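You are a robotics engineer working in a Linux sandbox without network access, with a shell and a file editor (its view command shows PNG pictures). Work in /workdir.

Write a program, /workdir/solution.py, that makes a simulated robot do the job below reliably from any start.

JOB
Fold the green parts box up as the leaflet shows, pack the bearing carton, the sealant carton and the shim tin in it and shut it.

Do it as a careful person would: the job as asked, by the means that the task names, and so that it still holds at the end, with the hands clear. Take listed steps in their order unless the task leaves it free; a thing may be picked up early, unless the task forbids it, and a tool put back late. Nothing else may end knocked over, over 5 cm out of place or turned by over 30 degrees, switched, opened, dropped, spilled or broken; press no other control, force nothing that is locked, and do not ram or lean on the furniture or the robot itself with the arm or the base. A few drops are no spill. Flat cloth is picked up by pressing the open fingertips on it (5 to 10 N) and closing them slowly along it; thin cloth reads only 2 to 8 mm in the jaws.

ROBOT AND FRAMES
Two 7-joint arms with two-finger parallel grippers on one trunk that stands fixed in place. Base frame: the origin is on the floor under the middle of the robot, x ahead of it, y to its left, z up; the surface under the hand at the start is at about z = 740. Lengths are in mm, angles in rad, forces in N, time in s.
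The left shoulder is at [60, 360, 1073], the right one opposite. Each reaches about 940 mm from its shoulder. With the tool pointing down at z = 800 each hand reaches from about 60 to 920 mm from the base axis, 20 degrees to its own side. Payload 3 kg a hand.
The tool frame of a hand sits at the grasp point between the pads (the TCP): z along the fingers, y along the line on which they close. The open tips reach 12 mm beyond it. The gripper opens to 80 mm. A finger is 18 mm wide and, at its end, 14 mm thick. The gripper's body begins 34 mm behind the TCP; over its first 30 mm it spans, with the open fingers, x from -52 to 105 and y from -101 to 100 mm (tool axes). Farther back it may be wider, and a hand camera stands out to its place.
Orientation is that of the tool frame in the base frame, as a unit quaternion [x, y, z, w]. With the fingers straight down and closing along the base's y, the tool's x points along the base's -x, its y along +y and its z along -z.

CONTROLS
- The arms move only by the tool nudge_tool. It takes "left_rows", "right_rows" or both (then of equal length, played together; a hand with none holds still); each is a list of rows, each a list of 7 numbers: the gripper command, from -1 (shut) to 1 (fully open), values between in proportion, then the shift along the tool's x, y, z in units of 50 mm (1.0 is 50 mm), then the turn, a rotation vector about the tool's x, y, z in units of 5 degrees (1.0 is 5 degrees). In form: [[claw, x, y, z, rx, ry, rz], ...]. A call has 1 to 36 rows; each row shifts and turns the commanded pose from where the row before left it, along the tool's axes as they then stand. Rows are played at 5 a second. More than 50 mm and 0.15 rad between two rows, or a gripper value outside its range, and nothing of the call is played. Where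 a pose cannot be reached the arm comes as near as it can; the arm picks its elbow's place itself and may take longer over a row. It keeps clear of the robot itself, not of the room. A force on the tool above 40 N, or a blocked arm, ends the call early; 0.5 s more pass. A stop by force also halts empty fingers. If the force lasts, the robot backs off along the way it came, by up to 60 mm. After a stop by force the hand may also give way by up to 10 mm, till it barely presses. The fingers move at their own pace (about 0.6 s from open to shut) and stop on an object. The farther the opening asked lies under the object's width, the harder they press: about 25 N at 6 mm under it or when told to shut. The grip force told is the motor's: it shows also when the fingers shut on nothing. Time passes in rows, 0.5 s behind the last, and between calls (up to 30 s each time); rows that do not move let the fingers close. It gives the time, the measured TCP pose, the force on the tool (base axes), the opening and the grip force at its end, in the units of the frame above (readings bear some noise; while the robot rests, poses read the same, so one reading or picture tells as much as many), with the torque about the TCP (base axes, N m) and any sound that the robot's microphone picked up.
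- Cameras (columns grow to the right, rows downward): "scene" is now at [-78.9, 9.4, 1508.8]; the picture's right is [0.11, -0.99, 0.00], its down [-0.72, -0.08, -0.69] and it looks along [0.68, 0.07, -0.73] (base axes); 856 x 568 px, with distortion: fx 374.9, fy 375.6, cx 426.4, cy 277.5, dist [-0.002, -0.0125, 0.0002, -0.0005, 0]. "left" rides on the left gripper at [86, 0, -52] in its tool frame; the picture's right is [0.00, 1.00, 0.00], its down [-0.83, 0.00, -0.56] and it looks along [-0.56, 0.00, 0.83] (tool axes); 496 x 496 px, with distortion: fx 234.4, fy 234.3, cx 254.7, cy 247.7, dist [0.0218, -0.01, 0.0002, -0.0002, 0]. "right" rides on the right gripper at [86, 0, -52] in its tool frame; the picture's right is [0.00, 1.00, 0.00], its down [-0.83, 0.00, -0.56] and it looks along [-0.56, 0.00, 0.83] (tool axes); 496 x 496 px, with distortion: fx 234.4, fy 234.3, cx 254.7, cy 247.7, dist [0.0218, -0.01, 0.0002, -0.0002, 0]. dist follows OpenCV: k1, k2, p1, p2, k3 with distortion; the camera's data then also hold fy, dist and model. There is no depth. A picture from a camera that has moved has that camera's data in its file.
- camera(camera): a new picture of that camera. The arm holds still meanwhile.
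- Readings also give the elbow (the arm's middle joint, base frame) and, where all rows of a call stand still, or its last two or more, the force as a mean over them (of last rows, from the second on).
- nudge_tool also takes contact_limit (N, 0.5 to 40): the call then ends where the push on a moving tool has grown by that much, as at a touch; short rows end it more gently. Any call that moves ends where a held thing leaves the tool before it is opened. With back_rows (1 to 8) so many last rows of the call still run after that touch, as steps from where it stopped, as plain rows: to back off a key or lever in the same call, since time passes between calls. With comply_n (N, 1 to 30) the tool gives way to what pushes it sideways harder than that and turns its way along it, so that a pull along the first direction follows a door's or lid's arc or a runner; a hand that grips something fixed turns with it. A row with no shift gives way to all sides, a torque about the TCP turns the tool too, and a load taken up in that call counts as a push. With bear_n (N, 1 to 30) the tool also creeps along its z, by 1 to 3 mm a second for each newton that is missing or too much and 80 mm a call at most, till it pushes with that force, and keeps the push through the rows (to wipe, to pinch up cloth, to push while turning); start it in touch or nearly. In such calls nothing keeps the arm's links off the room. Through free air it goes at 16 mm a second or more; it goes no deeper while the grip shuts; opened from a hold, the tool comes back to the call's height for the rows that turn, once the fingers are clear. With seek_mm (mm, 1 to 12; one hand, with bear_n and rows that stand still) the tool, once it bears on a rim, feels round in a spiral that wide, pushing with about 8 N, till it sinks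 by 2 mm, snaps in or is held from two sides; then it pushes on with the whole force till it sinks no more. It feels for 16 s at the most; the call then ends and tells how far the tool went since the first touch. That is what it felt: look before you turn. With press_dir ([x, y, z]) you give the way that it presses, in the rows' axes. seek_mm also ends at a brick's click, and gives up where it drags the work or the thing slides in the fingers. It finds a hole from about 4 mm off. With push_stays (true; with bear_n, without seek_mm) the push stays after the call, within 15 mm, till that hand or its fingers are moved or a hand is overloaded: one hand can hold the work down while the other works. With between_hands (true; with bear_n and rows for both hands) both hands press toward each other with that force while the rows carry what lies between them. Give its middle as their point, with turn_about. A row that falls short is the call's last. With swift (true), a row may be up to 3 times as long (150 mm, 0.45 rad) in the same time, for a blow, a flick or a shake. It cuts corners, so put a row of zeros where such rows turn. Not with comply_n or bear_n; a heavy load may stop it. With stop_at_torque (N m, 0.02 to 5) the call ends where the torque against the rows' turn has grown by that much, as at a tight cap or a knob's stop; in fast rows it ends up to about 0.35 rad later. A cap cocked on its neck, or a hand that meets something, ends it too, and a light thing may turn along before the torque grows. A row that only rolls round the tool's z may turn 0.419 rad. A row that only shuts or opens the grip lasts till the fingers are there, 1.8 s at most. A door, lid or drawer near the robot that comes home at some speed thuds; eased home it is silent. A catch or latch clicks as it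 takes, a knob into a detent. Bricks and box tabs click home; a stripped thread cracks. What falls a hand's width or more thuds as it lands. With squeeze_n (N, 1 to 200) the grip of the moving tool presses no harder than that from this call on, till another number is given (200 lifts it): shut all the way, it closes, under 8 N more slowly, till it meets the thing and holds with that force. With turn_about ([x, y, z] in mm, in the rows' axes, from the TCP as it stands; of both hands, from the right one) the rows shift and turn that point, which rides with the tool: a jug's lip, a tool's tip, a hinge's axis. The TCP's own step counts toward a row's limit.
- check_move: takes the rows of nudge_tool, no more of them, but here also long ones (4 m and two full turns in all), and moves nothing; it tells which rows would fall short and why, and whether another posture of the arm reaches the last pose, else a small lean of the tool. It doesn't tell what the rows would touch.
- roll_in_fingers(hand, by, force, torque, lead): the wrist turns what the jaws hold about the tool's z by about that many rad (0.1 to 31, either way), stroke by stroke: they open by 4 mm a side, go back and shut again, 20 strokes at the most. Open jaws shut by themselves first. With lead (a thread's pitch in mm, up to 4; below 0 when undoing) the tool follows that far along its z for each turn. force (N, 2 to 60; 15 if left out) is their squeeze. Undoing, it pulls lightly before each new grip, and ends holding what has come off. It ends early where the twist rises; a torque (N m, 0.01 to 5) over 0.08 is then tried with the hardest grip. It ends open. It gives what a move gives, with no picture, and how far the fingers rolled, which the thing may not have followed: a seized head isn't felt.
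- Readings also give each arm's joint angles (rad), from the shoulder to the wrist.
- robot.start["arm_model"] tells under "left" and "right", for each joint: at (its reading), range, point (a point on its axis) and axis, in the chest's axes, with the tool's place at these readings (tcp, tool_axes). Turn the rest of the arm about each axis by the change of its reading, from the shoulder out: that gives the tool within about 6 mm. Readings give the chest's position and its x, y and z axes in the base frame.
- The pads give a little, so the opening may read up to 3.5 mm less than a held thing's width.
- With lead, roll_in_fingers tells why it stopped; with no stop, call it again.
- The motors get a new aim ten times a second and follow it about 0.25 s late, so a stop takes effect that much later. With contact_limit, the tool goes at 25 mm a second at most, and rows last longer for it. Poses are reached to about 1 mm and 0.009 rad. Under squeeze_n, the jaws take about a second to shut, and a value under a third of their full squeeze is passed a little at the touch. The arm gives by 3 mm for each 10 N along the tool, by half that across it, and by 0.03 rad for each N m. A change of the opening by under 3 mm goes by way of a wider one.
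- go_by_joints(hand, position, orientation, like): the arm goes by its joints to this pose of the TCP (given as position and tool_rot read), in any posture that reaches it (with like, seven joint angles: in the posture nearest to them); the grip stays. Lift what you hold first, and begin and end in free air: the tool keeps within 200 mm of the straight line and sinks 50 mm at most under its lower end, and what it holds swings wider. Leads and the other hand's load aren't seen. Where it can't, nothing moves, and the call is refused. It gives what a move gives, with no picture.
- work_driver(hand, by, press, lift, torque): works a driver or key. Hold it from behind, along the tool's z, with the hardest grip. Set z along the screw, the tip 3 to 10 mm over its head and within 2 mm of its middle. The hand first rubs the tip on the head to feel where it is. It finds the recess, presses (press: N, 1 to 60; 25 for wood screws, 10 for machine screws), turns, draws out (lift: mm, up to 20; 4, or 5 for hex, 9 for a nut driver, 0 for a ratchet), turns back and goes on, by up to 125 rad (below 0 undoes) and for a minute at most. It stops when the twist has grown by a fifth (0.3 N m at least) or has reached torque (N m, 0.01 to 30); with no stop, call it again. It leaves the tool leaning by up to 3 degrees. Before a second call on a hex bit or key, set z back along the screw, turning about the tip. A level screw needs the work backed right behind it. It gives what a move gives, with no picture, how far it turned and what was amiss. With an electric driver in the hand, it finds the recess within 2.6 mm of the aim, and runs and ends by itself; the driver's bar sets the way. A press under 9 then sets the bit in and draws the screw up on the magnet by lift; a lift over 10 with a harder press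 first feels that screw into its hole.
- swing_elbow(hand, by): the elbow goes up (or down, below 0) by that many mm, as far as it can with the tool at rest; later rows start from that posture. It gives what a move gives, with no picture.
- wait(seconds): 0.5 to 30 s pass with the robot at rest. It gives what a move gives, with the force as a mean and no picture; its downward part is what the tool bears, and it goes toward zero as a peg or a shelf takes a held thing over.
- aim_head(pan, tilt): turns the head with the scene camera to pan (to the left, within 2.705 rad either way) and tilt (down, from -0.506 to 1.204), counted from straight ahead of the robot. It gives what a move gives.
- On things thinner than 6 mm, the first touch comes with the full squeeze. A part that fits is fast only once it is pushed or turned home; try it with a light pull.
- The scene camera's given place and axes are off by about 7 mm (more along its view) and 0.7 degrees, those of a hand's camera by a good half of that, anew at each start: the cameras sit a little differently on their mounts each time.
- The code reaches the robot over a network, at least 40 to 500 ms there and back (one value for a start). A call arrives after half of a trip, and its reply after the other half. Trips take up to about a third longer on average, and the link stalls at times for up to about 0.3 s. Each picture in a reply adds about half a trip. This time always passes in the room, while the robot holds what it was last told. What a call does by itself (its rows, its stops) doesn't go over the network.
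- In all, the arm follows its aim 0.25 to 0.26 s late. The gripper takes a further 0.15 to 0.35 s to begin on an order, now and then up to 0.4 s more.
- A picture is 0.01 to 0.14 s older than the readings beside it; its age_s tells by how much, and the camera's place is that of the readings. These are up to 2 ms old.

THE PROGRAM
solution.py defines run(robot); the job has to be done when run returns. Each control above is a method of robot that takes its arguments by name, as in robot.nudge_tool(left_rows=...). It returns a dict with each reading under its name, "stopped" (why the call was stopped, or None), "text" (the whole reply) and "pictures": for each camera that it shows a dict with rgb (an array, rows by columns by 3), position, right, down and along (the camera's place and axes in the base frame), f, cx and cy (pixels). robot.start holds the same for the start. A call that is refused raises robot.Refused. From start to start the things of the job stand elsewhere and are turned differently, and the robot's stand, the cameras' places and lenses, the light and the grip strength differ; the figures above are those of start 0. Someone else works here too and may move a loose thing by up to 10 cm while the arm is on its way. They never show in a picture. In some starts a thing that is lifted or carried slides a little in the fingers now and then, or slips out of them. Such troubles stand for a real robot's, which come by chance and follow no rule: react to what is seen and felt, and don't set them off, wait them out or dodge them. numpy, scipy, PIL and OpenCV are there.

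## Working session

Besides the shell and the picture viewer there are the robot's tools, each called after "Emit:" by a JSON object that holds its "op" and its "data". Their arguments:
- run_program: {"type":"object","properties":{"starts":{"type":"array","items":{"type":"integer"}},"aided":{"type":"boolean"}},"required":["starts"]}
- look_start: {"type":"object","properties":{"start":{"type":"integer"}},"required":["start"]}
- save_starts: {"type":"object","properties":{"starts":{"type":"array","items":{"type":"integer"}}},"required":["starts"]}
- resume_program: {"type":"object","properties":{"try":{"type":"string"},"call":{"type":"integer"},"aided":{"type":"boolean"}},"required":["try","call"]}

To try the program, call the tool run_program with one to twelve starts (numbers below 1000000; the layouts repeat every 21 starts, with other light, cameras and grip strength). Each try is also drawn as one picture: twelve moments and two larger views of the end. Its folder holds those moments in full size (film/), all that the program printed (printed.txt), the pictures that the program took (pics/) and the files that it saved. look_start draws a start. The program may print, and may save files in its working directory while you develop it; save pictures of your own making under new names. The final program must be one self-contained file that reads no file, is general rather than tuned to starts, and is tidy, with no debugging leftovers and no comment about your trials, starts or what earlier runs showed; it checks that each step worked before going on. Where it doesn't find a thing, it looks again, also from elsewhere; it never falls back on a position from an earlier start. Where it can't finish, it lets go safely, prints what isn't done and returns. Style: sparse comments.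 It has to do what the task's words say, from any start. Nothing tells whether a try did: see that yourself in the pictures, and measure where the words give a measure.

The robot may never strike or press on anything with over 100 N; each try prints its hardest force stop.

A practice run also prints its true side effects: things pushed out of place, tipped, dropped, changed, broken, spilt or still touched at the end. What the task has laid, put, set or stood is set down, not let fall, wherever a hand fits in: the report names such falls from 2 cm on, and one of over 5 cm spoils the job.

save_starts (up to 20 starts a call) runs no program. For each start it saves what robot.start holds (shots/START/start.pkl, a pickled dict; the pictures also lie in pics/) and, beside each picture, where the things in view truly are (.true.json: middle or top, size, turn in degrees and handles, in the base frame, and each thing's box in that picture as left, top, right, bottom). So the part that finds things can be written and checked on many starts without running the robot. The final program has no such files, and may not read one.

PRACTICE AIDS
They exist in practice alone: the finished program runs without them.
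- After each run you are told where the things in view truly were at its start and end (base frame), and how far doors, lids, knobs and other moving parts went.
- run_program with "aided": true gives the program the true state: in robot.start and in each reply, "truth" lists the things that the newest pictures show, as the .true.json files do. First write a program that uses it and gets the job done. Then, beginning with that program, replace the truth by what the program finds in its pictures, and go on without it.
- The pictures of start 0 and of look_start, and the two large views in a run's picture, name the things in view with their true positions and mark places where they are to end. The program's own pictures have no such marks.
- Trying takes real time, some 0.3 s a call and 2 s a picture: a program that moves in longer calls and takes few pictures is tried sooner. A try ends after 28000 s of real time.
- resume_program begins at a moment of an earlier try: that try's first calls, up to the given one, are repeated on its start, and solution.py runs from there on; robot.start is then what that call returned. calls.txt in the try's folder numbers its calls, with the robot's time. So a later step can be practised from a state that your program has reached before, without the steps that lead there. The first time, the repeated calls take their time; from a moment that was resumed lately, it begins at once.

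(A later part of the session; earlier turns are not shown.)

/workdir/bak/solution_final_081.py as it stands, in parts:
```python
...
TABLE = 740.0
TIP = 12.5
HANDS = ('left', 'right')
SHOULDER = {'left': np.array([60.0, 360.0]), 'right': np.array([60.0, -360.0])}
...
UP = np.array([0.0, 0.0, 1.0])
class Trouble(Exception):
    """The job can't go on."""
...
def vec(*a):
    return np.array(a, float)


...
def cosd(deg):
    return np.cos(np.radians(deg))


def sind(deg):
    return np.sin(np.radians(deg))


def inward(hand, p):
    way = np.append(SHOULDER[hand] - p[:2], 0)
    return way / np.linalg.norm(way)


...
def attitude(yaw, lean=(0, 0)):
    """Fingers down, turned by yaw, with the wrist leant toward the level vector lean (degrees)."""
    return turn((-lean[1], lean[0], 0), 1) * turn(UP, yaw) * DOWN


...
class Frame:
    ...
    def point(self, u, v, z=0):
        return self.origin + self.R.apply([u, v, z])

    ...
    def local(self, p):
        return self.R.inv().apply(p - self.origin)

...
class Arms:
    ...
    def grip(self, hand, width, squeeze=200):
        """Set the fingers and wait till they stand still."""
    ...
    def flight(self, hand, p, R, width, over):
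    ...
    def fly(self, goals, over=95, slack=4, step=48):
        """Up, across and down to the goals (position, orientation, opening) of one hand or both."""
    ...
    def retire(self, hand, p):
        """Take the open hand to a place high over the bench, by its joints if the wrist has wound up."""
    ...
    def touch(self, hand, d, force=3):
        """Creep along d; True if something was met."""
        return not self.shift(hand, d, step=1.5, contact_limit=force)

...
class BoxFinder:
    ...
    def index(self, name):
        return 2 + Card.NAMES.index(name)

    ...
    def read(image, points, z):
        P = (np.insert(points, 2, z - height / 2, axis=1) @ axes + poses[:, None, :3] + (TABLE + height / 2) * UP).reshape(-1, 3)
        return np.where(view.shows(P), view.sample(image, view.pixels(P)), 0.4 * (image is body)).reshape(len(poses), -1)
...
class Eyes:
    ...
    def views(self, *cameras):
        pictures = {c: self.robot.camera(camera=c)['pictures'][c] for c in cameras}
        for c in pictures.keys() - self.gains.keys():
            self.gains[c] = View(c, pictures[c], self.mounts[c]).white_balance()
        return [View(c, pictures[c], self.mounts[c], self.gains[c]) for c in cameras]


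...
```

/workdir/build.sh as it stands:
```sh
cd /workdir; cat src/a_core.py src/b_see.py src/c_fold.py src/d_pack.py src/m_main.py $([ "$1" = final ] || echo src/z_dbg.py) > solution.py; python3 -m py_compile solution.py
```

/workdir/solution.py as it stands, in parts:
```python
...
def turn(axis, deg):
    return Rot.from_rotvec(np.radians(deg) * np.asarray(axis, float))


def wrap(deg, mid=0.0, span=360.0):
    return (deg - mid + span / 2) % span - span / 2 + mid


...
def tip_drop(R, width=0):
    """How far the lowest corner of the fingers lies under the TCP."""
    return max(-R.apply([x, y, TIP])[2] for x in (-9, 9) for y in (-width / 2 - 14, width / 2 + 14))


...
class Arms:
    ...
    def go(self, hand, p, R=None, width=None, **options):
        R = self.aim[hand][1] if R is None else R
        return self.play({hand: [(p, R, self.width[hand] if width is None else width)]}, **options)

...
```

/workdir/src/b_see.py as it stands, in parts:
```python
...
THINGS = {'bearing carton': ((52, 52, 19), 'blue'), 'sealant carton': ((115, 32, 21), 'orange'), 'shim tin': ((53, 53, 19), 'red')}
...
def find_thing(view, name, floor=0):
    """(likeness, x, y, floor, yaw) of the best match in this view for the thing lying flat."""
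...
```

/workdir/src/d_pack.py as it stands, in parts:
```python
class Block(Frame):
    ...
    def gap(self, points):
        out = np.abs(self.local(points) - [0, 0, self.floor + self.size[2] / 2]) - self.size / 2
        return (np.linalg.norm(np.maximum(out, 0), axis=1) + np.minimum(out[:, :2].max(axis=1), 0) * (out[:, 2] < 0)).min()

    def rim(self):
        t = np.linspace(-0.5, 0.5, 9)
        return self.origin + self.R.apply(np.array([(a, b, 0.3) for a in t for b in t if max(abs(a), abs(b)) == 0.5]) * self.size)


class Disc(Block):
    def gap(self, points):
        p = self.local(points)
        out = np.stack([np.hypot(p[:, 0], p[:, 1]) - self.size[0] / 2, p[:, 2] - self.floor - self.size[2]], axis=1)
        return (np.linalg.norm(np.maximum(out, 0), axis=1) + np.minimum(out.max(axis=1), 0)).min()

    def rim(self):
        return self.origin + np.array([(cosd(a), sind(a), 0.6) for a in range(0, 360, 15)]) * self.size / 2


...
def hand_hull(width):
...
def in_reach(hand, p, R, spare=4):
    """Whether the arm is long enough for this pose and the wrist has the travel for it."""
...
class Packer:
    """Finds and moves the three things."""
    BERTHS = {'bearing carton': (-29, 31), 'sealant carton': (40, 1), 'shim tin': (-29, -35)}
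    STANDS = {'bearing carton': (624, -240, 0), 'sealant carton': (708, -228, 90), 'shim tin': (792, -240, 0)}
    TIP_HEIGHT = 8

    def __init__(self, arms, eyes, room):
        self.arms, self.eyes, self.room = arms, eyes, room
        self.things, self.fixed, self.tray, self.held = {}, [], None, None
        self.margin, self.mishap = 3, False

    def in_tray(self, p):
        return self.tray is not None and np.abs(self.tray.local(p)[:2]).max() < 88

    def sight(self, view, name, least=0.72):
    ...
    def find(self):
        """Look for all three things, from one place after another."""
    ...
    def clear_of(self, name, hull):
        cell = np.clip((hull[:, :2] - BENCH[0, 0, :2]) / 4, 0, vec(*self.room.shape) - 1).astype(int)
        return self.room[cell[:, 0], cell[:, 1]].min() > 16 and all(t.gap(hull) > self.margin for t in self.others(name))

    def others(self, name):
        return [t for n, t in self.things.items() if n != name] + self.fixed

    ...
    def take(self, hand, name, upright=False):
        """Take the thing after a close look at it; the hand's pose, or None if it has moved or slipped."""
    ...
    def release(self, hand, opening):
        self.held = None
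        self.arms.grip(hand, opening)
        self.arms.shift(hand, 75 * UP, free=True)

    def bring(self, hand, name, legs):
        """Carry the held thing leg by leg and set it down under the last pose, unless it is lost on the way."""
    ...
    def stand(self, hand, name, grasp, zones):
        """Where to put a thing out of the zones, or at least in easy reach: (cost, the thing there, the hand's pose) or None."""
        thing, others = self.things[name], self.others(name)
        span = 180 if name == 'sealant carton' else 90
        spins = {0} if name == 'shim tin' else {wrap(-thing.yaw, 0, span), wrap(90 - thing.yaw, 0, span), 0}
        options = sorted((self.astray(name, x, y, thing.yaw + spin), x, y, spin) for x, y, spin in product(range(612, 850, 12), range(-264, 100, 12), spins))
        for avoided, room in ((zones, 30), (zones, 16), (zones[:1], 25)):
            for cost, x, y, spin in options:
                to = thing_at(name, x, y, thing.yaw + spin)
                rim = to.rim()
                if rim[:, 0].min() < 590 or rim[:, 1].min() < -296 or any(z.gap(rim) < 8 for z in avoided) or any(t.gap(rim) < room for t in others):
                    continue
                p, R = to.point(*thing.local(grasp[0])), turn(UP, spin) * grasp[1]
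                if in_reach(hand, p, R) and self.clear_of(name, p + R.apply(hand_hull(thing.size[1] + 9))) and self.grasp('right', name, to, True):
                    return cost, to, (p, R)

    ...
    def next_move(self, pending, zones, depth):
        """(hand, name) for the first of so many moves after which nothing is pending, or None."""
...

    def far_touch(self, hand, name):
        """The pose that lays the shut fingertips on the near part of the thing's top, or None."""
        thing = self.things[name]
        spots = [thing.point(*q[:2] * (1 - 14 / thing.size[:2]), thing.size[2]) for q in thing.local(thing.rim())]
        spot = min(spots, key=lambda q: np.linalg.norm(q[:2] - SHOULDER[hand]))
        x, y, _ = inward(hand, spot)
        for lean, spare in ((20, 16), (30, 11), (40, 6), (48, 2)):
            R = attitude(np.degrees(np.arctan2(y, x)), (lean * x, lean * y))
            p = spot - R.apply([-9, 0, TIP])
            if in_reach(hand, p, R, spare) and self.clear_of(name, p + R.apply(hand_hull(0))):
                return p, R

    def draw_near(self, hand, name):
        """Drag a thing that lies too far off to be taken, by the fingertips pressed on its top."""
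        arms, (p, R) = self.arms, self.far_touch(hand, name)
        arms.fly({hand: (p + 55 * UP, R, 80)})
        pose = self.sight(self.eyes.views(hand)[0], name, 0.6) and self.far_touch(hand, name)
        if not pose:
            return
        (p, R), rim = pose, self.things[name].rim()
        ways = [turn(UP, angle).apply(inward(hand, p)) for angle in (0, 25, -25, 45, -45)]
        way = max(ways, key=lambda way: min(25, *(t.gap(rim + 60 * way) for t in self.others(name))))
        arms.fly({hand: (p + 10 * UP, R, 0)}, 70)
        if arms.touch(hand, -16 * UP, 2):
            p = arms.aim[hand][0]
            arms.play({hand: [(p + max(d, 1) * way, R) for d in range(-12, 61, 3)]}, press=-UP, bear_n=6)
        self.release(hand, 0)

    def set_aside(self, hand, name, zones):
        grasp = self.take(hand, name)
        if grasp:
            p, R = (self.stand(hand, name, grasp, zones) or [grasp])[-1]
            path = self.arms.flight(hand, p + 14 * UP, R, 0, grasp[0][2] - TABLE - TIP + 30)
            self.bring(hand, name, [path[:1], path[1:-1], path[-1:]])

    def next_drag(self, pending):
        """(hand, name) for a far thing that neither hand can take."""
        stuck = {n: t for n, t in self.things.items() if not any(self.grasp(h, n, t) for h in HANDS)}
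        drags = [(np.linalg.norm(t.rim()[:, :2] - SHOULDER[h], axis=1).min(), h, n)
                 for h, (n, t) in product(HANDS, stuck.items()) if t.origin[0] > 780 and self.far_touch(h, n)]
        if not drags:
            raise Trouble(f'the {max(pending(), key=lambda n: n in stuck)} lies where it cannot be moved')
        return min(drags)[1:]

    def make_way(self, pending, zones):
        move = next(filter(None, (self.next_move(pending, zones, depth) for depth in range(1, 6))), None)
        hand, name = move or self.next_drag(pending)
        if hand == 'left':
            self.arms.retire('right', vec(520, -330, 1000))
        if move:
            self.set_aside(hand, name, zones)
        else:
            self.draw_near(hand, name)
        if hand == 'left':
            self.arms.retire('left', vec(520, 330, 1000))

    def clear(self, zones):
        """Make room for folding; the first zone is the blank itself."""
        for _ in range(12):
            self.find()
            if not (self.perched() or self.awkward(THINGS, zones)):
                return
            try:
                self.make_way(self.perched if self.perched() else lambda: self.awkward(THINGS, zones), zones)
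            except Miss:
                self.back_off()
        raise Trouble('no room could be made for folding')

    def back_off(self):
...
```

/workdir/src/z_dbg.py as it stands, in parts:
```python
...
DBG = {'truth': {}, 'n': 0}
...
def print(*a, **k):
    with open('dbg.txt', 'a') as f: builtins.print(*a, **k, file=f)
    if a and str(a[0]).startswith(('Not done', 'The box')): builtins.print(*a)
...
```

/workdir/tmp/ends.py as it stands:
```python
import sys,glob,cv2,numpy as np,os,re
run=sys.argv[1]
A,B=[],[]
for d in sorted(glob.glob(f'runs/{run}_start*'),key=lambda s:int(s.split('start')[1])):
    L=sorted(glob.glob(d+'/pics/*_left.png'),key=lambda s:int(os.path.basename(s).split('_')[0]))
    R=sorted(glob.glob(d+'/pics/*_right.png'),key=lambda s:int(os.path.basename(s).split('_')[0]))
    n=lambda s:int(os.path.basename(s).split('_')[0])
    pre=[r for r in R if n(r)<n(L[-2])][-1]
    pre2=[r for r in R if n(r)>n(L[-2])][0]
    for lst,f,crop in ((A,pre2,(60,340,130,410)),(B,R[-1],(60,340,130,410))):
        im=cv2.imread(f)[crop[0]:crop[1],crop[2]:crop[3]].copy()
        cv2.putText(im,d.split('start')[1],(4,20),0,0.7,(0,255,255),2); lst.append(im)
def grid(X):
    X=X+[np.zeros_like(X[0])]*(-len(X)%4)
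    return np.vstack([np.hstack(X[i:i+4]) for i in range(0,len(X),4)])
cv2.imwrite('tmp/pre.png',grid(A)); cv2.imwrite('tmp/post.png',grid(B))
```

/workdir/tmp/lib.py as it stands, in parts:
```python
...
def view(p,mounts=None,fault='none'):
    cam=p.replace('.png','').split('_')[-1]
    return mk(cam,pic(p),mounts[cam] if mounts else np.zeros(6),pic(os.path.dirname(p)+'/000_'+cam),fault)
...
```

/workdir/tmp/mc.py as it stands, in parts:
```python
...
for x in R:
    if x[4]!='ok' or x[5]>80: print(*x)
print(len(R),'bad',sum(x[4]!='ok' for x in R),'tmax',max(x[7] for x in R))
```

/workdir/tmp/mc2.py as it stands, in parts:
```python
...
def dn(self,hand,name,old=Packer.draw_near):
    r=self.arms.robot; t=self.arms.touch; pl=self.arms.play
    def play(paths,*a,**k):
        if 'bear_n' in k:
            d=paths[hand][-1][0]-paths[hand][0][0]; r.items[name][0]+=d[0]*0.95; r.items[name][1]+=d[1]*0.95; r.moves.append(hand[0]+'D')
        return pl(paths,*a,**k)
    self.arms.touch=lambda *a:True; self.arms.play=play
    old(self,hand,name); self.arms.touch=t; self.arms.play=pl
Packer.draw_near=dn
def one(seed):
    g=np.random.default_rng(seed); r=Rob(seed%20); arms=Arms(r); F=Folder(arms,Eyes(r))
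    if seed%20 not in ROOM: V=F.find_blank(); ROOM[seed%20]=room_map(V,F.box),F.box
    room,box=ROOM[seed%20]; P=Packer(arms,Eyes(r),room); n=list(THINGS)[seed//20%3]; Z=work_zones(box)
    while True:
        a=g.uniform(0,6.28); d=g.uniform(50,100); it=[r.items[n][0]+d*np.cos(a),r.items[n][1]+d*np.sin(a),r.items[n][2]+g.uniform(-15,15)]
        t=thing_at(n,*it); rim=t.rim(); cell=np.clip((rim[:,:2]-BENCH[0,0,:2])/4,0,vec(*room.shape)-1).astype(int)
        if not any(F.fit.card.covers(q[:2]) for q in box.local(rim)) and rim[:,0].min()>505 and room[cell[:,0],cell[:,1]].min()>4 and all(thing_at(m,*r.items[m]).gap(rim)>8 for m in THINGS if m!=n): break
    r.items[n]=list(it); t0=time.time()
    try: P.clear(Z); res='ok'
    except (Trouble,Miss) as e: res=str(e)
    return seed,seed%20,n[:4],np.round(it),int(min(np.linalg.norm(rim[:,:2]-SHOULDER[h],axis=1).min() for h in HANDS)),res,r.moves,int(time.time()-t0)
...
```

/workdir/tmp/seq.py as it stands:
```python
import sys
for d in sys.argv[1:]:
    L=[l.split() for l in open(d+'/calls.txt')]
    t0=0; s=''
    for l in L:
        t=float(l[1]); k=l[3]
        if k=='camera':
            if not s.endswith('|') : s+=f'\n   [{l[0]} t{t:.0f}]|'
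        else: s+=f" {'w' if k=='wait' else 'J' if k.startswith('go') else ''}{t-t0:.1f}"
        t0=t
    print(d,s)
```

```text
truly, at the start (base frame, mm): green parts box middle [700.0, 177.0, 741.0], turned 13.0 degrees; bearing carton middle [737.0, -258.0, 749.0], turned 177.0 degrees; green parts box inside top [700.0, 178.0, 743.0], turned 13.0 degrees; sealant carton middle [842.0, -138.0, 750.0], turned 157.0 degrees; shim tin middle [639.0, -94.0, 749.0], turned -170.0 degrees; green parts box left side middle [585.0, 150.0, 741.0], turned to 0.0 degrees (shut 90.0, open 0.0); green parts box left back ear middle [557.0, 269.0, 741.0], turned to 0.0 degrees (shut 90.0, open 0.0); green parts box left front ear middle [613.0, 31.0, 741.0], turned to -0.0 degrees (shut 90.0, open 0.0); green parts box back wall middle [672.0, 297.0, 741.0], turned to -0.0 degrees (shut 90.0, open 0.0); green parts box front wall middle [728.0, 57.0, 741.0], turned to -0.0 degrees (shut 90.0, open 0.0); green parts box left lid wing middle [540.0, 391.0, 741.0], turned to 0.0 degrees (shut 90.0, open 0.0); green parts box wall top middle [735.0, 28.0, 741.0], turned to -0.0 degrees (shut 90.0, open 0.0); selector rail middle [626.0, -575.0, 759.0], turned -90.0 degrees; green parts box inner wall middle [742.0, -1.0, 741.0], turned to -0.0 degrees (shut 90.0, open 0.0); selector rail middle [670.0, -575.0, 759.0], turned -90.0 degrees; selector rail middle [714.0, -575.0, 759.0], turned -90.0 degrees
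truly, at the end (base frame, mm): green parts box wall top middle [635.0, -129.0, 795.0], turned to 84.8 degrees (shut 90.0, open 0.0); green parts box left lid wing middle [552.0, -28.0, 773.0], turned to 88.0 degrees (shut 90.0, open 0.0); green parts box left side middle [548.0, -31.0, 768.0], turned to 89.6 degrees (shut 90.0, open 0.0); green parts box left back ear middle [582.0, 61.0, 768.0], turned to 89.5 degrees (shut 90.0, open 0.0); green parts box lid flap middle [635.0, -121.0, 772.0], turned to 87.1 degrees (shut 90.0, open 0.0); green parts box inner wall middle [635.0, -126.0, 769.0], turned to 94.4 degrees (shut 90.0, open 0.0); green parts box lid middle [640.0, -29.0, 794.0], turned to 92.6 degrees (shut 90.0, open 0.0); green parts box front wall middle [635.0, -133.0, 768.0], turned to 89.5 degrees (shut 90.0, open 0.0); green parts box back wall middle [645.0, 61.0, 768.0], turned to 87.6 degrees (shut 90.0, open 0.0); green parts box right side middle [731.0, -41.0, 768.0], turned to 89.3 degrees (shut 90.0, open 0.0)
truly, parts that move: green parts box left side turns from 90 (shut) to 0 (open) degrees: 0 at the start, 0 to 146.9 on the way, 89.6 at the end; green parts box left back ear turns from 90 (shut) to 0 (open) degrees: 0 at the start, -28 to 145.6 on the way, 89.5 at the end; green parts box left front ear turns from 90 (shut) to 0 (open) degrees: -0 at the start, -28.1 to 144 on the way, 89.6 at the end; green parts box back wall turns from 90 (shut) to 0 (open) degrees: -0 at the start, -1.5 to 90.5 on the way, 87.6 at the end; green parts box front wall turns from 90 (shut) to 0 (open) degrees: -0 at the start, -0 to 91.1 on the way, 89.5 at the end; green parts box left lid wing turns from 90 (shut) to 0 (open) degrees: 0 at the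 start, 0 to 146.3 on the way, 88 at the end; green parts box wall top turns from 90 (shut) to 0 (open) degrees: -0 at the start, -0.7 to 89 on the way, 84.8 at the end; green parts box inner wall turns from 90 (shut) to 0 (open) degrees: -0 at the start, -0.5 to 120.9 on the way, 94.4 at the end
The box is folded, packed and shut.

start 98: the program ran to its end; ended at 995 s after 397 calls; force stops 0; side effects: none; picture: runs/081_start98/film.png
truly, at the start (base frame, mm): green parts box middle [720.0, 140.0, 741.0], turned -7.0 degrees; bearing carton middle [663.0, -193.0, 749.0], turned -168.0 degrees; green parts box inside top [720.0, 142.0, 743.0], turned -7.0 degrees; sealant carton middle [536.0, -19.0, 750.0], turned -93.0 degrees; shim tin middle [793.0, -182.0, 749.0], turned -152.0 degrees; green parts box left side middle [602.0, 154.0, 741.0], turned to 0.0 degrees (shut 90.0, open 0.0); green parts box left back ear middle [617.0, 276.0, 741.0], turned to 0.0 degrees (shut 90.0, open 0.0); green parts box back wall middle [734.0, 263.0, 741.0], turned to -0.0 degrees (shut 90.0, open 0.0); green parts box inner wall middle [698.0, -41.0, 741.0], turned to -0.0 degrees (shut 90.0, open 0.0); green parts box left front ear middle [588.0, 33.0, 741.0], turned to -0.0 degrees (shut 90.0, open 0.0); green parts box left lid wing middle [642.0, 396.0, 741.0], turned to 0.0 degrees (shut 90.0, open 0.0); green parts box wall top middle [701.0, -12.0, 741.0], turned to -0.0 degrees (shut 90.0, open 0.0); green parts box front wall middle [705.0, 18.0, 741.0], turned to -0.0 degrees (shut 90.0, open 0.0); green parts box lid middle [749.0, 380.0, 741.0], turned to 0.0 degrees (shut 90.0, open 0.0); green parts box right side middle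 [837.0, 126.0, 741.0], turned to 0.0 degrees (shut 90.0, open 0.0); green parts box right back ear middle [851.0, 248.0, 741.0], turned to 0.0 degrees (shut 90.0, open 0.0)
truly, at the end (base frame, mm): green parts box wall top middle [650.0, -128.0, 795.0], turned to 84.7 degrees (shut 90.0, open 0.0); green parts box left lid wing middle [561.0, -32.0, 773.0], turned to 88.0 degrees (shut 90.0, open 0.0); green parts box left side middle [557.0, -35.0, 768.0], turned to 89.3 degrees (shut 90.0, open 0.0); green parts box left back ear middle [586.0, 58.0, 768.0], turned to 89.6 degrees (shut 90.0, open 0.0); green parts box lid flap middle [650.0, -120.0, 772.0], turned to 87.2 degrees (shut 90.0, open 0.0); green parts box inner wall middle [650.0, -124.0, 769.0], turned to 94.5 degrees (shut 90.0, open 0.0); green parts box front wall middle [650.0, -131.0, 768.0], turned to 89.5 degrees (shut 90.0, open 0.0); green parts box lid middle [649.0, -27.0, 794.0], turned to 92.5 degrees (shut 90.0, open 0.0); green parts box back wall middle [648.0, 63.0, 768.0], turned to 87.6 degrees (shut 90.0, open 0.0); green parts box right side middle [741.0, -34.0, 768.0], turned to 89.3 degrees (shut 90.0, open 0.0)
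truly, parts that move: green parts box left side turns from 90 (shut) to 0 (open) degrees: 0 at the start, 0 to 148 on the way, 89.3 at the end; green parts box left back ear turns from 90 (shut) to 0 (open) degrees: 0 at the start, -33 to 142.9 on the way, 89.6 at the end; green parts box back wall turns from 90 (shut) to 0 (open) degrees: -0 at the start, -1.5 to 90.5 on the way, 87.6 at the end; green parts box inner wall turns from 90 (shut) to 0 (open) degrees: -0 at the start, -0.1 to 120.2 on the way, 94.5 at the end; green parts box left front ear turns from 90 (shut) to 0 (open) degrees: -0 at the start, -29.8 to 144.1 on the way, 89.6 at the end; green parts box left lid wing turns from 90 (shut) to 0 (open) degrees: 0 at the start, 0 to 148.3 on the way, 88 at the end; green parts box wall top turns from 90 (shut) to 0 (open) degrees: -0 at the start, -0.4 to 89 on the way, 84.7 at the end; green parts box front wall turns from 90 (shut) to 0 (open) degrees: -0 at the start, -0.1 to 91 on the way, 89.5 at the end
The box is folded, packed and shut.

start 99: the program ran to its end; ended at 939 s after 388 calls; force stops 1, the hardest at 40 N; side effects: none; picture: runs/081_start99/film.png
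truly, at the start (base frame, mm): green parts box middle [719.0, 216.0, 741.0], turned -2.0 degrees; bearing carton middle [764.0, -140.0, 749.0], turned 80.0 degrees; green parts box inside top [719.0, 218.0, 743.0], turned -2.0 degrees; sealant carton middle [882.0, -72.0, 750.0], turned 161.0 degrees; shim tin middle [661.0, -195.0, 749.0], turned -94.0 degrees; green parts box left back ear middle [605.0, 343.0, 741.0], turned to 0.0 degrees (shut 90.0, open 0.0); green parts box left side middle [601.0, 220.0, 741.0], turned to 0.0 degrees (shut 90.0, open 0.0); green parts box back wall middle [723.0, 340.0, 741.0], turned to -0.0 degrees (shut 90.0, open 0.0); green parts box left lid wing middle [619.0, 465.0, 741.0], turned to 0.0 degrees (shut 90.0, open 0.0); green parts box lid middle [727.0, 458.0, 741.0], turned to 0.0 degrees (shut 90.0, open 0.0); green parts box left front ear middle [598.0, 98.0, 741.0], turned to -0.0 degrees (shut 90.0, open 0.0); green parts box right back ear middle [841.0, 335.0, 741.0], turned to 0.0 degrees (shut 90.0, open 0.0); green parts box front wall middle [715.0, 93.0, 741.0], turned to -0.0 degrees (shut 90.0, open 0.0); green parts box right side middle [837.0, 213.0, 741.0], turned to 0.0 degrees (shut 90.0, open 0.0); green parts box right lid wing middle [835.0, 458.0, 741.0], turned to 0.0 degrees (shut 90.0, open 0.0); green parts box wall top middle [715.0, 63.0, 741.0], turned to -0.0 degrees (shut 90.0, open 0.0)
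truly, at the end (base frame, mm): green parts box middle [651.0, -34.0, 741.0], turned 0.0 degrees; green parts box wall top middle [651.0, -127.0, 795.0], turned to 85.3 degrees (shut 90.0, open 0.0); green parts box left lid wing middle [563.0, -30.0, 774.0], turned to 87.9 degrees (shut 90.0, open 0.0); green parts box left side middle [559.0, -34.0, 768.0], turned to 89.3 degrees (shut 90.0, open 0.0); green parts box lid flap middle [651.0, -119.0, 773.0], turned to 87.5 degrees (shut 90.0, open 0.0); green parts box left back ear middle [588.0, 60.0, 768.0], turned to 89.4 degrees (shut 90.0, open 0.0); green parts box inner wall middle [651.0, -123.0, 769.0], turned to 93.9 degrees (shut 90.0, open 0.0); green parts box lid middle [651.0, -27.0, 795.0], turned to 92.2 degrees (shut 90.0, open 0.0); green parts box front wall middle [651.0, -131.0, 768.0], turned to 89.5 degrees (shut 90.0, open 0.0); green parts box back wall middle [651.0, 64.0, 768.0], turned to 87.6 degrees (shut 90.0, open 0.0); green parts box right side middle [743.0, -34.0, 768.0], turned to 89.3 degrees (shut 90.0, open 0.0)
truly, parts that move: green parts box left back ear turns from 90 (shut) to 0 (open) degrees: 0 at the start, -27.9 to 144 on the way, 89.4 at the end; green parts box left side turns from 90 (shut) to 0 (open) degrees: 0 at the start, 0 to 146.7 on the way, 89.3 at the end; green parts box back wall turns from 90 (shut) to 0 (open) degrees: -0 at the start, -2.2 to 90.5 on the way, 87.6 at the end; green parts box left lid wing turns from 90 (shut) to 0 (open) degrees: 0 at the start, 0 to 147.5 on the way, 87.9 at the end; green parts box lid turns from 90 (shut) to 0 (open) degrees: 0 at the start, -1.1 to 92.2 on the way, 92.2 at the end; green parts box left front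 ear turns from 90 (shut) to 0 (open) degrees: -0 at the start, -27.9 to 142.7 on the way, 89.6 at the end; green parts box right back ear turns from 90 (shut) to 0 (open) degrees: 0 at the start, -28.2 to 143.5 on the way, 89.5 at the end; green parts box front wall turns from 90 (shut) to 0 (open) degrees: -0 at the start, -0 to 91.1 on the way, 89.5 at the end
The box is folded, packed and shut.
```

```bash
cd /workdir; python3 tmp/ends.py 081; cat tmp/slips.py | head -30; for s in 78 89 90 91 92 93 94 95 96 97 98 99; do echo -n "$s: "; python3 tmp/seq.py runs/081_start$s | awk 'NR>1{n=NF-2; printf "%d ", n}'; echo; done
```

```text
import json,glob,re,numpy as np
for f in sorted(glob.glob('runs/0[56]*_start*/log.txt')):
    try: R=[json.loads(l) for l in open(f)]
    except Exception: continue
    for h in ('right','left'):
      W=[r[h+'_grip_width'] for r in R]; G=[r[h+'_grasp_force'] for r in R]
      for i,r in enumerate(R):
        if i>3 and 25<W[i-1]<56 and G[i-1]>8 and abs(W[i-2]-W[i-1])<1 and (W[i]<W[i-1]-8) and G[i-2]>8:
            j=i-1
            while abs(W[j-1]-W[i-1])<1.5 and G[j-1]>8: j-=1
            m=re.search(r'stopped in row \d+',r.get('text',''))
            print(f[5:-8],h,'w%.0f g%.0f'%(W[i-1],G[i-1]),m and m[0],' '.join('%.1f:%s'%(q['t']-R[j+1]['t'],np.round(q[h+'_position']).astype(int).tolist()) for q in R[j+1:i+1]))
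78: 1 1 1 2 1 11 1 11 2 8 20 20 15 16 17 45 9 21 9 20 20 16 2 1 12 1 12 1 12 2 13 0 
89: 1 1 1 2 1 11 1 11 1 11 2 8 20 20 16 16 17 47 9 21 9 21 20 16 2 1 12 1 12 1 12 2 13 0 
90: 1 1 1 2 1 1 1 9 1 1 1 1 1 1 11 1 1 1 11 1 1 1 1 11 1 1 2 9 20 20 16 16 19 48 10 21 9 20 20 17 2 1 1 12 1 1 12 2 13 2 13 0 
91: 1 1 1 2 1 11 1 12 1 11 2 8 20 22 15 16 18 45 9 21 9 24 20 16 2 1 12 1 12 1 12 2 13 0 
92: 1 1 1 2 1 11 1 11 2 8 20 20 15 16 17 43 9 21 20 9 20 16 2 1 12 1 12 1 12 1 12 2 13 0 
93: 1 1 1 2 1 11 1 11 1 6 1 1 1 1 1 11 2 9 20 20 15 17 17 45 9 21 9 20 20 16 2 1 12 1 12 1 12 2 13 0 
94: 1 1 1 2 1 11 1 11 2 8 20 20 15 16 18 43 9 21 20 9 20 16 2 1 1 12 1 12 1 12 2 13 0 
95: 1 1 1 2 1 11 1 11 1 11 2 8 20 20 15 16 17 43 9 21 9 20 20 16 2 1 12 1 12 1 12 2 13 0 
96: 1 1 1 2 1 11 1 11 2 11 2 8 21 21 16 16 17 47 9 22 22 9 20 21 16 2 1 1 12 1 1 12 1 12 2 14 0 
97: 1 1 1 2 1 11 1 11 2 8 20 20 15 16 17 45 9 21 20 9 20 16 2 1 12 1 12 1 10 2 1 1 1 1 1 12 2 13 0 
98: 1 1 1 2 1 11 1 11 2 8 20 20 15 16 17 38 26 9 21 9 20 20 16 2 1 12 1 12 1 12 2 13 0 
99: 1 1 1 2 1 11 1 11 2 8 20 20 15 16 11 17 44 9 21 9 20 20 16 2 1 12 1 12 1 12 2 13 0 
```

View /workdir/tmp/pre.png

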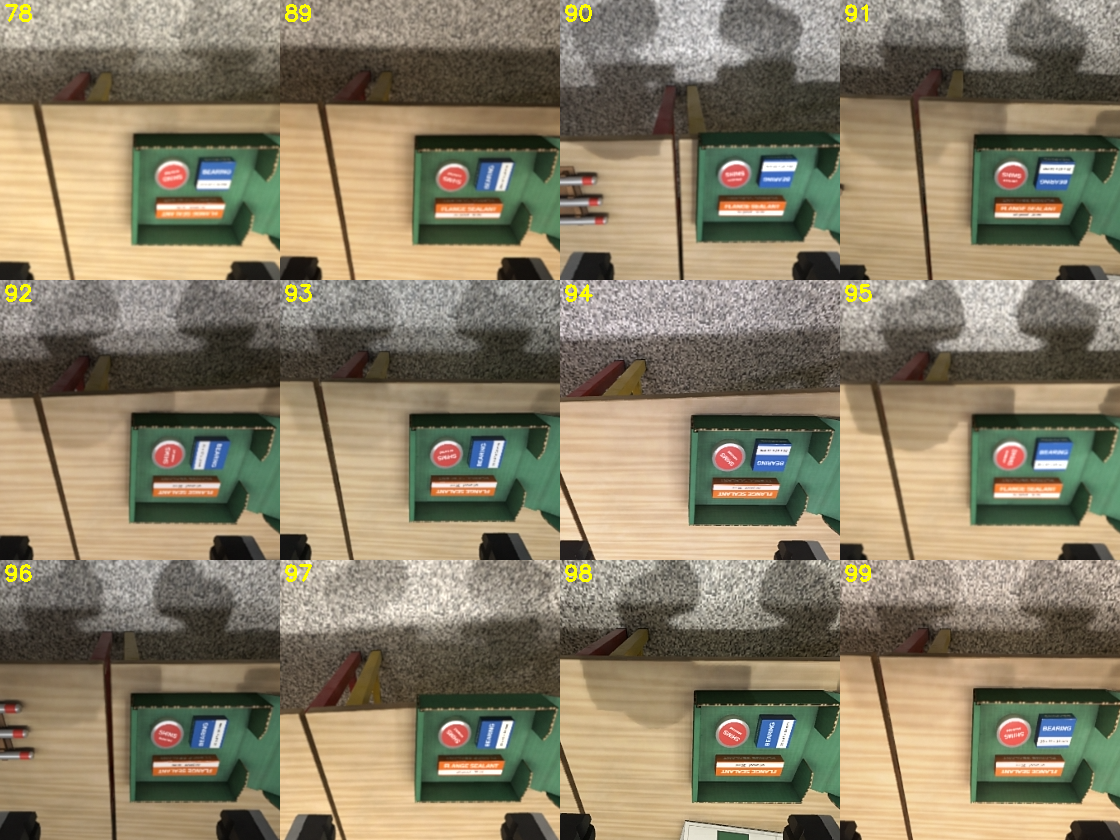

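View /workdir/tmp/post.png

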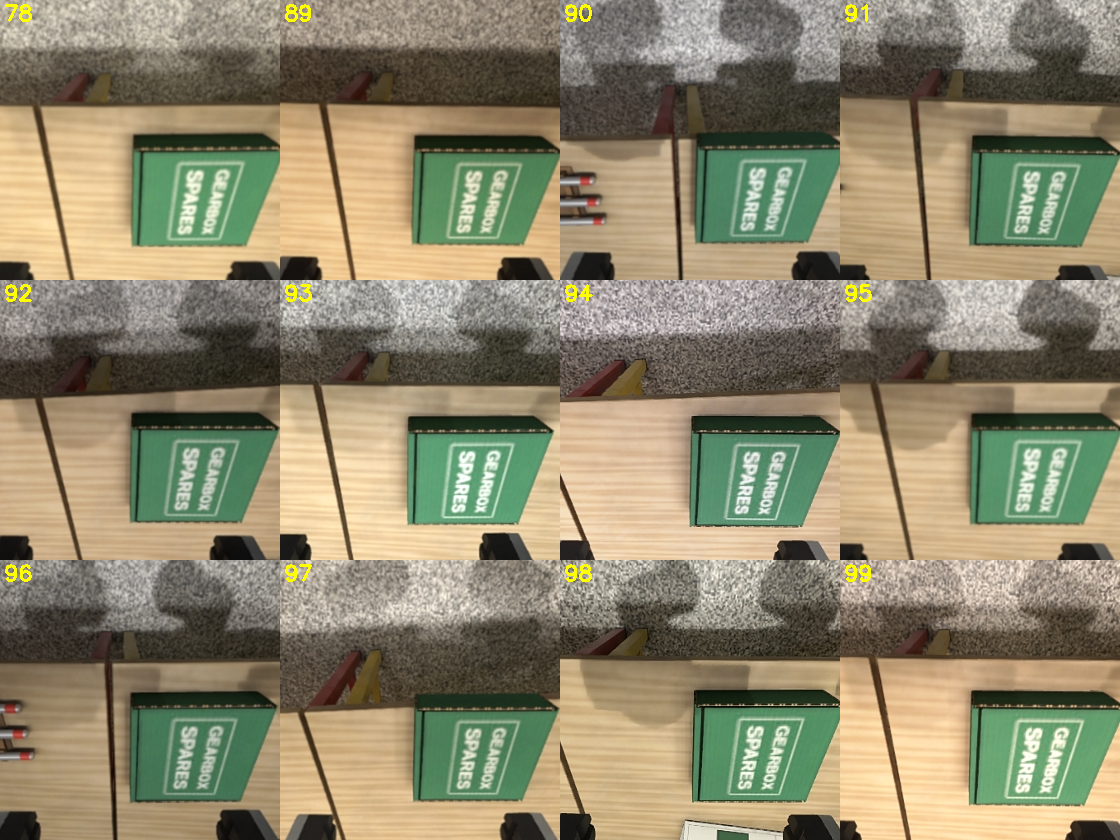

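```bash
cd /workdir && python3 tmp/seq.py runs/081_start90 | sed -n 5,24p | tr -s ' \n' ' '; echo; python3 tmp/seq.py runs/081_start93 | sed -n 9,18p | tr -s ' \n' ' '; echo; python3 tmp/seq.py runs/081_start97 | tail -12 | tr -s ' \n' ' '; echo; cat > tmp/t44.py <<'E'
from lib import *
run,a,b=sys.argv[1],int(sys.argv[2]),int(sys.argv[3])
P=sorted(glob.glob(f'runs/{run}/pics/*.png'),key=lambda p:int(os.path.basename(p).split('_')[0]))
for p in P[a:b]:
    v=view(p); print(os.path.basename(p)[:-4],v.position.astype(int),' '.join('%s %.2f(%d,%d)'%(n[:4],*find_thing(v,n)[:3]) for n in THINGS))
E
python3 tmp/t44.py 081_start90 12 22; echo; python3 tmp/t44.py 081_start93 16 20; echo;  python3 tmp/t44.py 081_start97 -15 -5
```

```text
 [11 t16]| 7.2 5.4 [15 t30]| 2.8 [17 t33]| 3.3 [19 t37]| 5.2 [21 t42]| 2.3 2.3 2.2 1.7 1.3 1.2 2.3 1.3 3.9 [31 t61]| 2.7 [33 t64]| 3.2 [35 t68]| 3.1 [37 t72]| 3.5 [39 t75]| 4.6 [42 t95]| 2.4 [44 t98]| 2.3 2.2 2.1 1.8 1.3 3.9 1.1 3.1 2.1 1.4 3.9 [56 t124]| 2.9 [58 t127]| 3.2 [60 t130]| 7.4 [62 t138]| 2.6 2.1 2.5 1.8 1.2 4.0 1.1 3.2 2.1 1.4 4.4 [74 t165]| 2.9 [76 t168]| 3.3 [78 t172]| 3.2 [80 t176]| 3.7 
 [31 t63]| 2.6 2.1 2.0 1.7 1.3 2.8 1.2 3.3 2.2 1.3 3.9 [43 t88]| 3.8 [45 t92]| 2.3 2.1 2.6 2.5 1.3 3.6 [52 t107]| 2.6 [54 t110]| 2.7 [56 t113]| 2.8 [58 t116]| 3.4 [60 t120]| 3.5 [63 t138]| 2.3 2.2 2.1 1.7 1.4 2.1 1.3 3.1 1.9 1.3 3.4 [75 t161]| 4.5 4.2 
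 [342 t883]| 4.2 [344 t888]| 2.1 2.2 2.3 1.6 1.5 1.0 2.3 1.2 2.5 3.7 [355 t908]| 3.0 2.5 [359 t915]| 2.9 [361 t918]| 2.6 [363 t921]| 2.8 [365 t924]| 2.9 [367 t928]| 3.3 [370 t944]| 2.2 2.0 2.1 1.6 1.3 3.5 2.7 3.2 1.9 1.2 1.9 3.9 [383 t972]| 3.6 2.4 [386 t978]| 4.2 3.3 8.0 1.3 6.9 6.7 2.6 2.3 2.4 w10.9 3.6 2.5 4.3 [401 t1038]| 
019_right [ 553 -142 1053] bear 0.99(629,67) seal 0.71(841,76) shim 1.00(750,-28)
021_right [ 413 -132 1054] bear 0.98(629,68) seal 0.47(664,-354) shim 0.99(747,-28)
024_right [ 663 -138 1048] bear 0.74(631,65) seal 0.89(843,77) shim 1.00(751,-28)
027_right [623 -22 875] bear 0.99(625,58) seal 0.41(809,95) shim 0.00(0,0)
040_right [ 552 -138 1051] bear 0.99(630,68) seal 0.69(841,76) shim 1.00(750,-28)
042_right [ 414 -128 1047] bear 0.99(628,68) seal 0.48(663,-354) shim 0.99(747,-28)
045_right [ 657 -138 1050] bear 0.77(630,66) seal 0.89(843,77) shim 1.00(751,-28)
047_right [ 612   20 1052] bear 0.90(630,71) seal 0.82(844,81) shim 1.00(751,-27)
050_right [ 472 -259 1070] bear 0.77(629,64) seal 0.51(840,75) shim 0.99(748,-30)
051_scene [ -77   21 1514] bear 0.78(643,73) seal 0.67(853,83) shim 0.93(760,-26)

057_right [ 552 -138 1050] bear 0.99(624,-243) seal 0.89(706,-229) shim 1.00(728,-93)
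059_right [ 685 -161  877] bear 0.00(0,0) seal 0.00(0,0) shim 1.00(732,-90)
068_right [ 553 -138 1052] bear 0.99(623,-243) seal 0.89(706,-229) shim 1.00(783,-155)
071_right [ 414 -129 1049] bear 1.00(621,-243) seal 0.76(702,-229) shim 0.98(779,-154)

397_right [ 790 -314  873] bear 0.00(0,0) seal 0.00(0,0) shim 1.00(822,-239)
408_left [ 420  176 1082] bear 1.00(617,-7) seal 0.88(684,-43) shim 0.50(837,-250)
409_right [ 408 -131 1080] bear 0.99(610,-1) seal 0.79(674,-33) shim 0.96(819,-230)
412_right [ 555 -137 1050] bear 1.00(614,-2) seal 0.84(677,-34) shim 0.99(824,-231)
414_right [ 567  -92 1021] bear 1.00(615,0) seal 0.87(678,-32) shim 1.00(824,-229)
416_right [ 415 -129 1049] bear 0.99(610,-1) seal 0.74(674,-33) shim 0.97(819,-230)
419_right [ 664 -138 1049] bear 0.70(618,-1) seal 0.89(682,-34) shim 1.00(829,-231)
421_right [ 476 -260 1069] bear 1.00(611,-6) seal 0.81(674,-39) shim 0.96(821,-235)
422_scene [ -76   -3 1512] bear 0.97(627,4) seal 0.80(693,-29) shim 0.95(839,-234)
424_right [ 790 -312  874] bear 0.00(0,0) seal 0.00(0,0) shim 1.00(824,-238)
```

```bash
cd /workdir
export OMP_NUM_THREADS=1 OPENBLAS_NUM_THREADS=1; python3 tmp/mc.py 0 600 | tail -1
python3 - <<'E'
p='src/d_pack.py'; s=open(p).read()
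old=s[s.index("    def far_touch(self, hand, name):"):s.index("    def clear(self, zones):")]
new='''    def set_aside(self, hand, name, zones):
        grasp = self.take(hand, name)
        if grasp:
            p, R = (self.stand(hand, name, grasp, zones) or [grasp])[-1]
            path = self.arms.flight(hand, p + 14 * UP, R, 0, grasp[0][2] - TABLE - TIP + 30)
            self.bring(hand, name, [path[:1], path[1:-1], path[-1:]])

    def top_touch(self, hand, name):
        """The pose that lays the shut fingertips on the thing's top, near its edge if it is far off; or None."""
        thing = self.things[name]
        spots = [thing.point(*q[:2] * (1 - 14 / thing.size[:2]), thing.size[2]) for q in thing.local(thing.rim())]
        edge = min(spots, key=lambda q: np.linalg.norm(q[:2] - SHOULDER[hand]))
        x, y, _ = inward(hand, edge)
        for lean, spare in ((0, 16), (20, 16), (30, 11), (40, 6), (48, 2)):
            R = attitude(np.degrees(np.arctan2(y, x)), (lean * x, lean * y)) if lean else attitude(0)
            p = edge - R.apply([-9, 0, TIP]) if lean else thing.point(0, 0, thing.size[2] + TIP)
            if in_reach(hand, p, R, spare) and self.clear_of(name, p + R.apply(hand_hull(0))):
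                return p, R

    def next_slide(self, pending):
        """(hand, name) for a thing that neither hand can take, as it lies too far off or too near to something."""
        stuck = {n: t for n, t in self.things.items() if not any(self.grasp(h, n, t) for h in HANDS)}
        slides = [(np.linalg.norm(t.rim()[:, :2] - SHOULDER[h], axis=1).min(), h, n)
                  for h, (n, t) in product(HANDS, stuck.items()) if not t.floor and self.top_touch(h, n)]
        if not slides:
            raise Trouble(f'the {max(pending(), key=lambda n: n in stuck)} lies where it cannot be moved')
        return min(slides)[1:]

    def slide(self, hand, name):
        """Slide the thing nearer or into more room, by the fingertips pressed on its top."""
        arms, (p, R) = self.arms, self.top_touch(hand, name)
        arms.fly({hand: (p + 55 * UP, R, 80)})
        pose = self.sight(self.eyes.views(hand)[0], name, 0.6) and self.top_touch(hand, name)
        if not pose:
            return
        (p, R), rim = pose, self.things[name].rim()

        def gain(way):
            end = (rim + 60 * way)[:, :2]
            room = sum(min(60, *(t.gap(rim + d * way) for t in self.others(name))) for d in (15, 60))
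            return room - 3 * max(*(self.CORNER - end.min(axis=0)), 0) - 3 * max(np.linalg.norm(end.mean(axis=0) - SHOULDER[hand]), 760)
        way = max((vec(cosd(a), sind(a), 0) for a in range(0, 360, 10)), key=gain)
        arms.grip(hand, 0)
        arms.fly({hand: (p + 10 * UP, R, 0)}, 70)
        if arms.touch(hand, -16 * UP, 2):
            p = arms.aim[hand][0]
            arms.play({hand: [(p + max(d, 1) * way, R) for d in range(-12, 61, 3)]}, press=-UP, bear_n=6)
        self.release(hand, 0)

    def make_way(self, pending, zones):
        move = next(filter(None, (self.next_move(pending, zones, depth) for depth in range(1, 6))), None)
        hand, name = move or self.next_slide(pending)
        if hand == 'left':
            self.arms.retire('right', vec(520, -330, 1000))
        if move:
            self.set_aside(hand, name, zones)
        else:
            self.slide(hand, name)
        if hand == 'left':
            self.arms.retire('left', vec(520, 330, 1000))

'''
s=s.replace(old,new)
s=s.replace("    TIP_HEIGHT = 8\n","    CORNER = vec(590, -296)\n    TIP_HEIGHT = 8\n")
s=s.replace("if rim[:, 0].min() < 590 or rim[:, 1].min() < -296 or any(","if (rim[:, :2] < self.CORNER).any() or any(")
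open(p,'w').write(s)
m=open('tmp/mc2.py').read(); a=m.index('def dn('); b=m.index('def one(')
open('tmp/mocklib.py','a').write(m[a:b].replace('draw_near','slide')); open('tmp/mc2.py','w').write(m[:a]+m[b:])
E
sed -i "s/if x\[4\]!='ok' or x\[5\]>80: print/if x[4]!='ok' or any('D' in m for m in x[6]): print/" tmp/mc.py; python3 tmp/mc.py 0 600 | sed "s/'S', //g" | cut -c1-150; python3 tmp/mc2.py 35 95 116 208 275
```

```text
600 bad 15 tmax 1
13 seal [ 624. -180.  170.] out ok 61 ['ra0', 'ri0', 'rD', 'ra5', 'ra0'] 0
58 seal [ 759. -145.   59.] out the sealant carton lies where it cannot be moved 167 ['ra0', 'ri0'] 0
69 bear [686. -76. 147.] in there is no room left for the shim tin 231 ['ra0', 'S'] 1
71 shim [595.  10.  68.] in there is no room left for the sealant carton 250 ['ra0'] 0
129 bear [687.   5.  63.] in there is no room left for the shim tin 231 ['ra0', 'S'] 1
149 shim [686. -81.  36.] in there is no room left for the sealant carton 250 ['ra0'] 0
331 seal [655. -79.  27.] in there is no room left for the shim tin 231 ['ra0'] 1
337 seal [ 612. -159.  172.] out ok 61 ['ra0', 'ri0', 'rD', 'ra9', 'ra0'] 1
382 seal [ 776. -151.   56.] out ok 61 ['ra0', 'ri0', 'rD', 'ra0', 'ra0'] 0
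472 seal [ 734. -171.   46.] out ok 61 ['ra0', 'ri0', 'rD', 'ra0', 'ra0'] 0
493 seal [ 685. -177.  151.] out ok 61 ['ra0', 'ri0', 'rD', 'ra5', 'ra0'] 1
509 shim [688. -84.  71.] in there is no room left for the sealant carton 250 ['ra0'] 0
521 shim [598.  17. 122.] in there is no room left for the sealant carton 250 ['ra0'] 0
557 shim [693. -89.  78.] in there is no room left for the sealant carton 250 ['ra0'] 0
587 shim [684. -83. 102.] in there is no room left for the sealant carton 250 ['ra0'] 0
600 bad 10 tmax 1
35 15 seal [934. -90. 146.] 866 ok ['rD', 'ra28', 'ra0'] 5
95 15 seal [929.   4. 170.] 879 ok ['lD', 'ra0', 'ra40'] 5
116 16 shim [931. -82.  98.] 887 ok ['rD', 'ri20', 'ra0'] 17
208 8 seal [ 878. -179.  100.] 820 ok ['rD', 'ra0', 'ri0'] 4
275 15 seal [ 962. -113.  147.] 885 ok ['rD', 'ra0', 'ra40'] 5
5 bad 0 tmax 17
```

```bash
cd /workdir && export OMP_NUM_THREADS=1 OPENBLAS_NUM_THREADS=1; python3 - <<'E'
p='src/d_pack.py'; s=open(p).read()
old=s[s.index("        spots = [thing.point(*q[:2]"):s.index("    def next_slide(")]
new='''        length, width, height = thing.size
        spots = [thing.point(*q[:2] * (1 - 14 / thing.size[:2]), height) for q in thing.local(thing.rim())]
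        edge = min(spots, key=lambda q: np.linalg.norm(q[:2] - SHOULDER[hand]))
        x, y, _ = inward(hand, edge)
        poses = [(thing.point(share * (length - width), 0, height + TIP), attitude(0), 16) for share in (0, 0.3, -0.3)]
        for lean, spare in ((20, 16), (30, 11), (40, 6), (48, 2)):
            R = attitude(np.degrees(np.arctan2(y, x)), (lean * x, lean * y))
            poses.append((edge - R.apply([-9, 0, TIP]), R, spare))
        for p, R, spare in poses:
            if in_reach(hand, p, R, spare) and self.clear_of(name, p + R.apply(hand_hull(0))):
                return p, R

'''
open(p,'w').write(s.replace(old,new))
E
python3 tmp/mc.py 0 1800 | sed "s/'S', //g" | grep -v " in there" | cut -c1-120 | awk '/ ok /{n++; next} {print} END{print n, "slid ok"}'
sh build.sh; cat >> solution.py <<'E'


def _pack(self, folder, old=Packer.pack):
    box = self.tray = folder.box; arms = self.arms; name = 'sealant carton'
    arms.retire('left', vec(520, 380, 1020)); self.find()
    case = DBG['case']
    # test set-up: shove the sealant carton up against the front wall
    t = self.things[name]; g = self.take('right', name, True)
    spin = wrap((20, 160)[case] - t.yaw, 0, 180); to = box.point((50, 10)[case], -150, 0)
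    R = turn(UP, spin) * g[1]; p = np.append(to[:2], g[0][2] + 8)
    arms.fly({'right': (p, R, 0)}, 50); self.release('right', 42)
    def slide(h, n, old=self.slide):
        old(h, n); DBG['truth'] = {}; self.eyes.views('right', 'scene'); T = DBG['truth'].get(n)
        builtins.print('slid', h, n[:4], self.things[n].origin[:2], '%.0f' % self.things[n].yaw, '->', T and (T['centre'], T['yaw']))
    self.slide = slide
    old(self, folder)
Packer.pack = _pack


def _clear(self, zones, old=Packer.clear):
    self.find(); DBG['case'] = int(self.things['sealant carton'].origin[0] > 800)
    if DBG['case']:
        arms = self.arms; t = self.things['sealant carton']; home = inward('right', t.origin); R = attitude(np.degrees(np.arctan2(home[1], home[0])), 40 * home[:2])
        near = np.linalg.norm(t.rim()[:, :2] - SHOULDER['right'], axis=1).min()
        at = lambda r: np.append(SHOULDER['right'], TABLE + 5 + tip_drop(R)) - home * (r - 15)
        arms.fly({'right': (at(near - 8), R, 0)}); arms.go('right', at(878), step=2); arms.go('right', at(850) + 60 * UP)
    def slide(h, n, old=self.slide):
        old(h, n); DBG['truth'] = {}; self.eyes.views('right', 'scene'); T = DBG['truth'].get(n)
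        builtins.print('slid', h, n[:4], self.things[n].origin[:2], '%.0f' % self.things[n].yaw, '->', T and (T['centre'], T['yaw']))
    self.slide = slide
    old(self, zones); del self.slide
Packer.clear = _clear
E
```

```text
1273 seal [ 679. -157.  176.] out the sealant carton lies where it cannot be moved 141 ['ra0', 'ri0'] 0
1800 bad 25 tmax 1
32 slid ok
```

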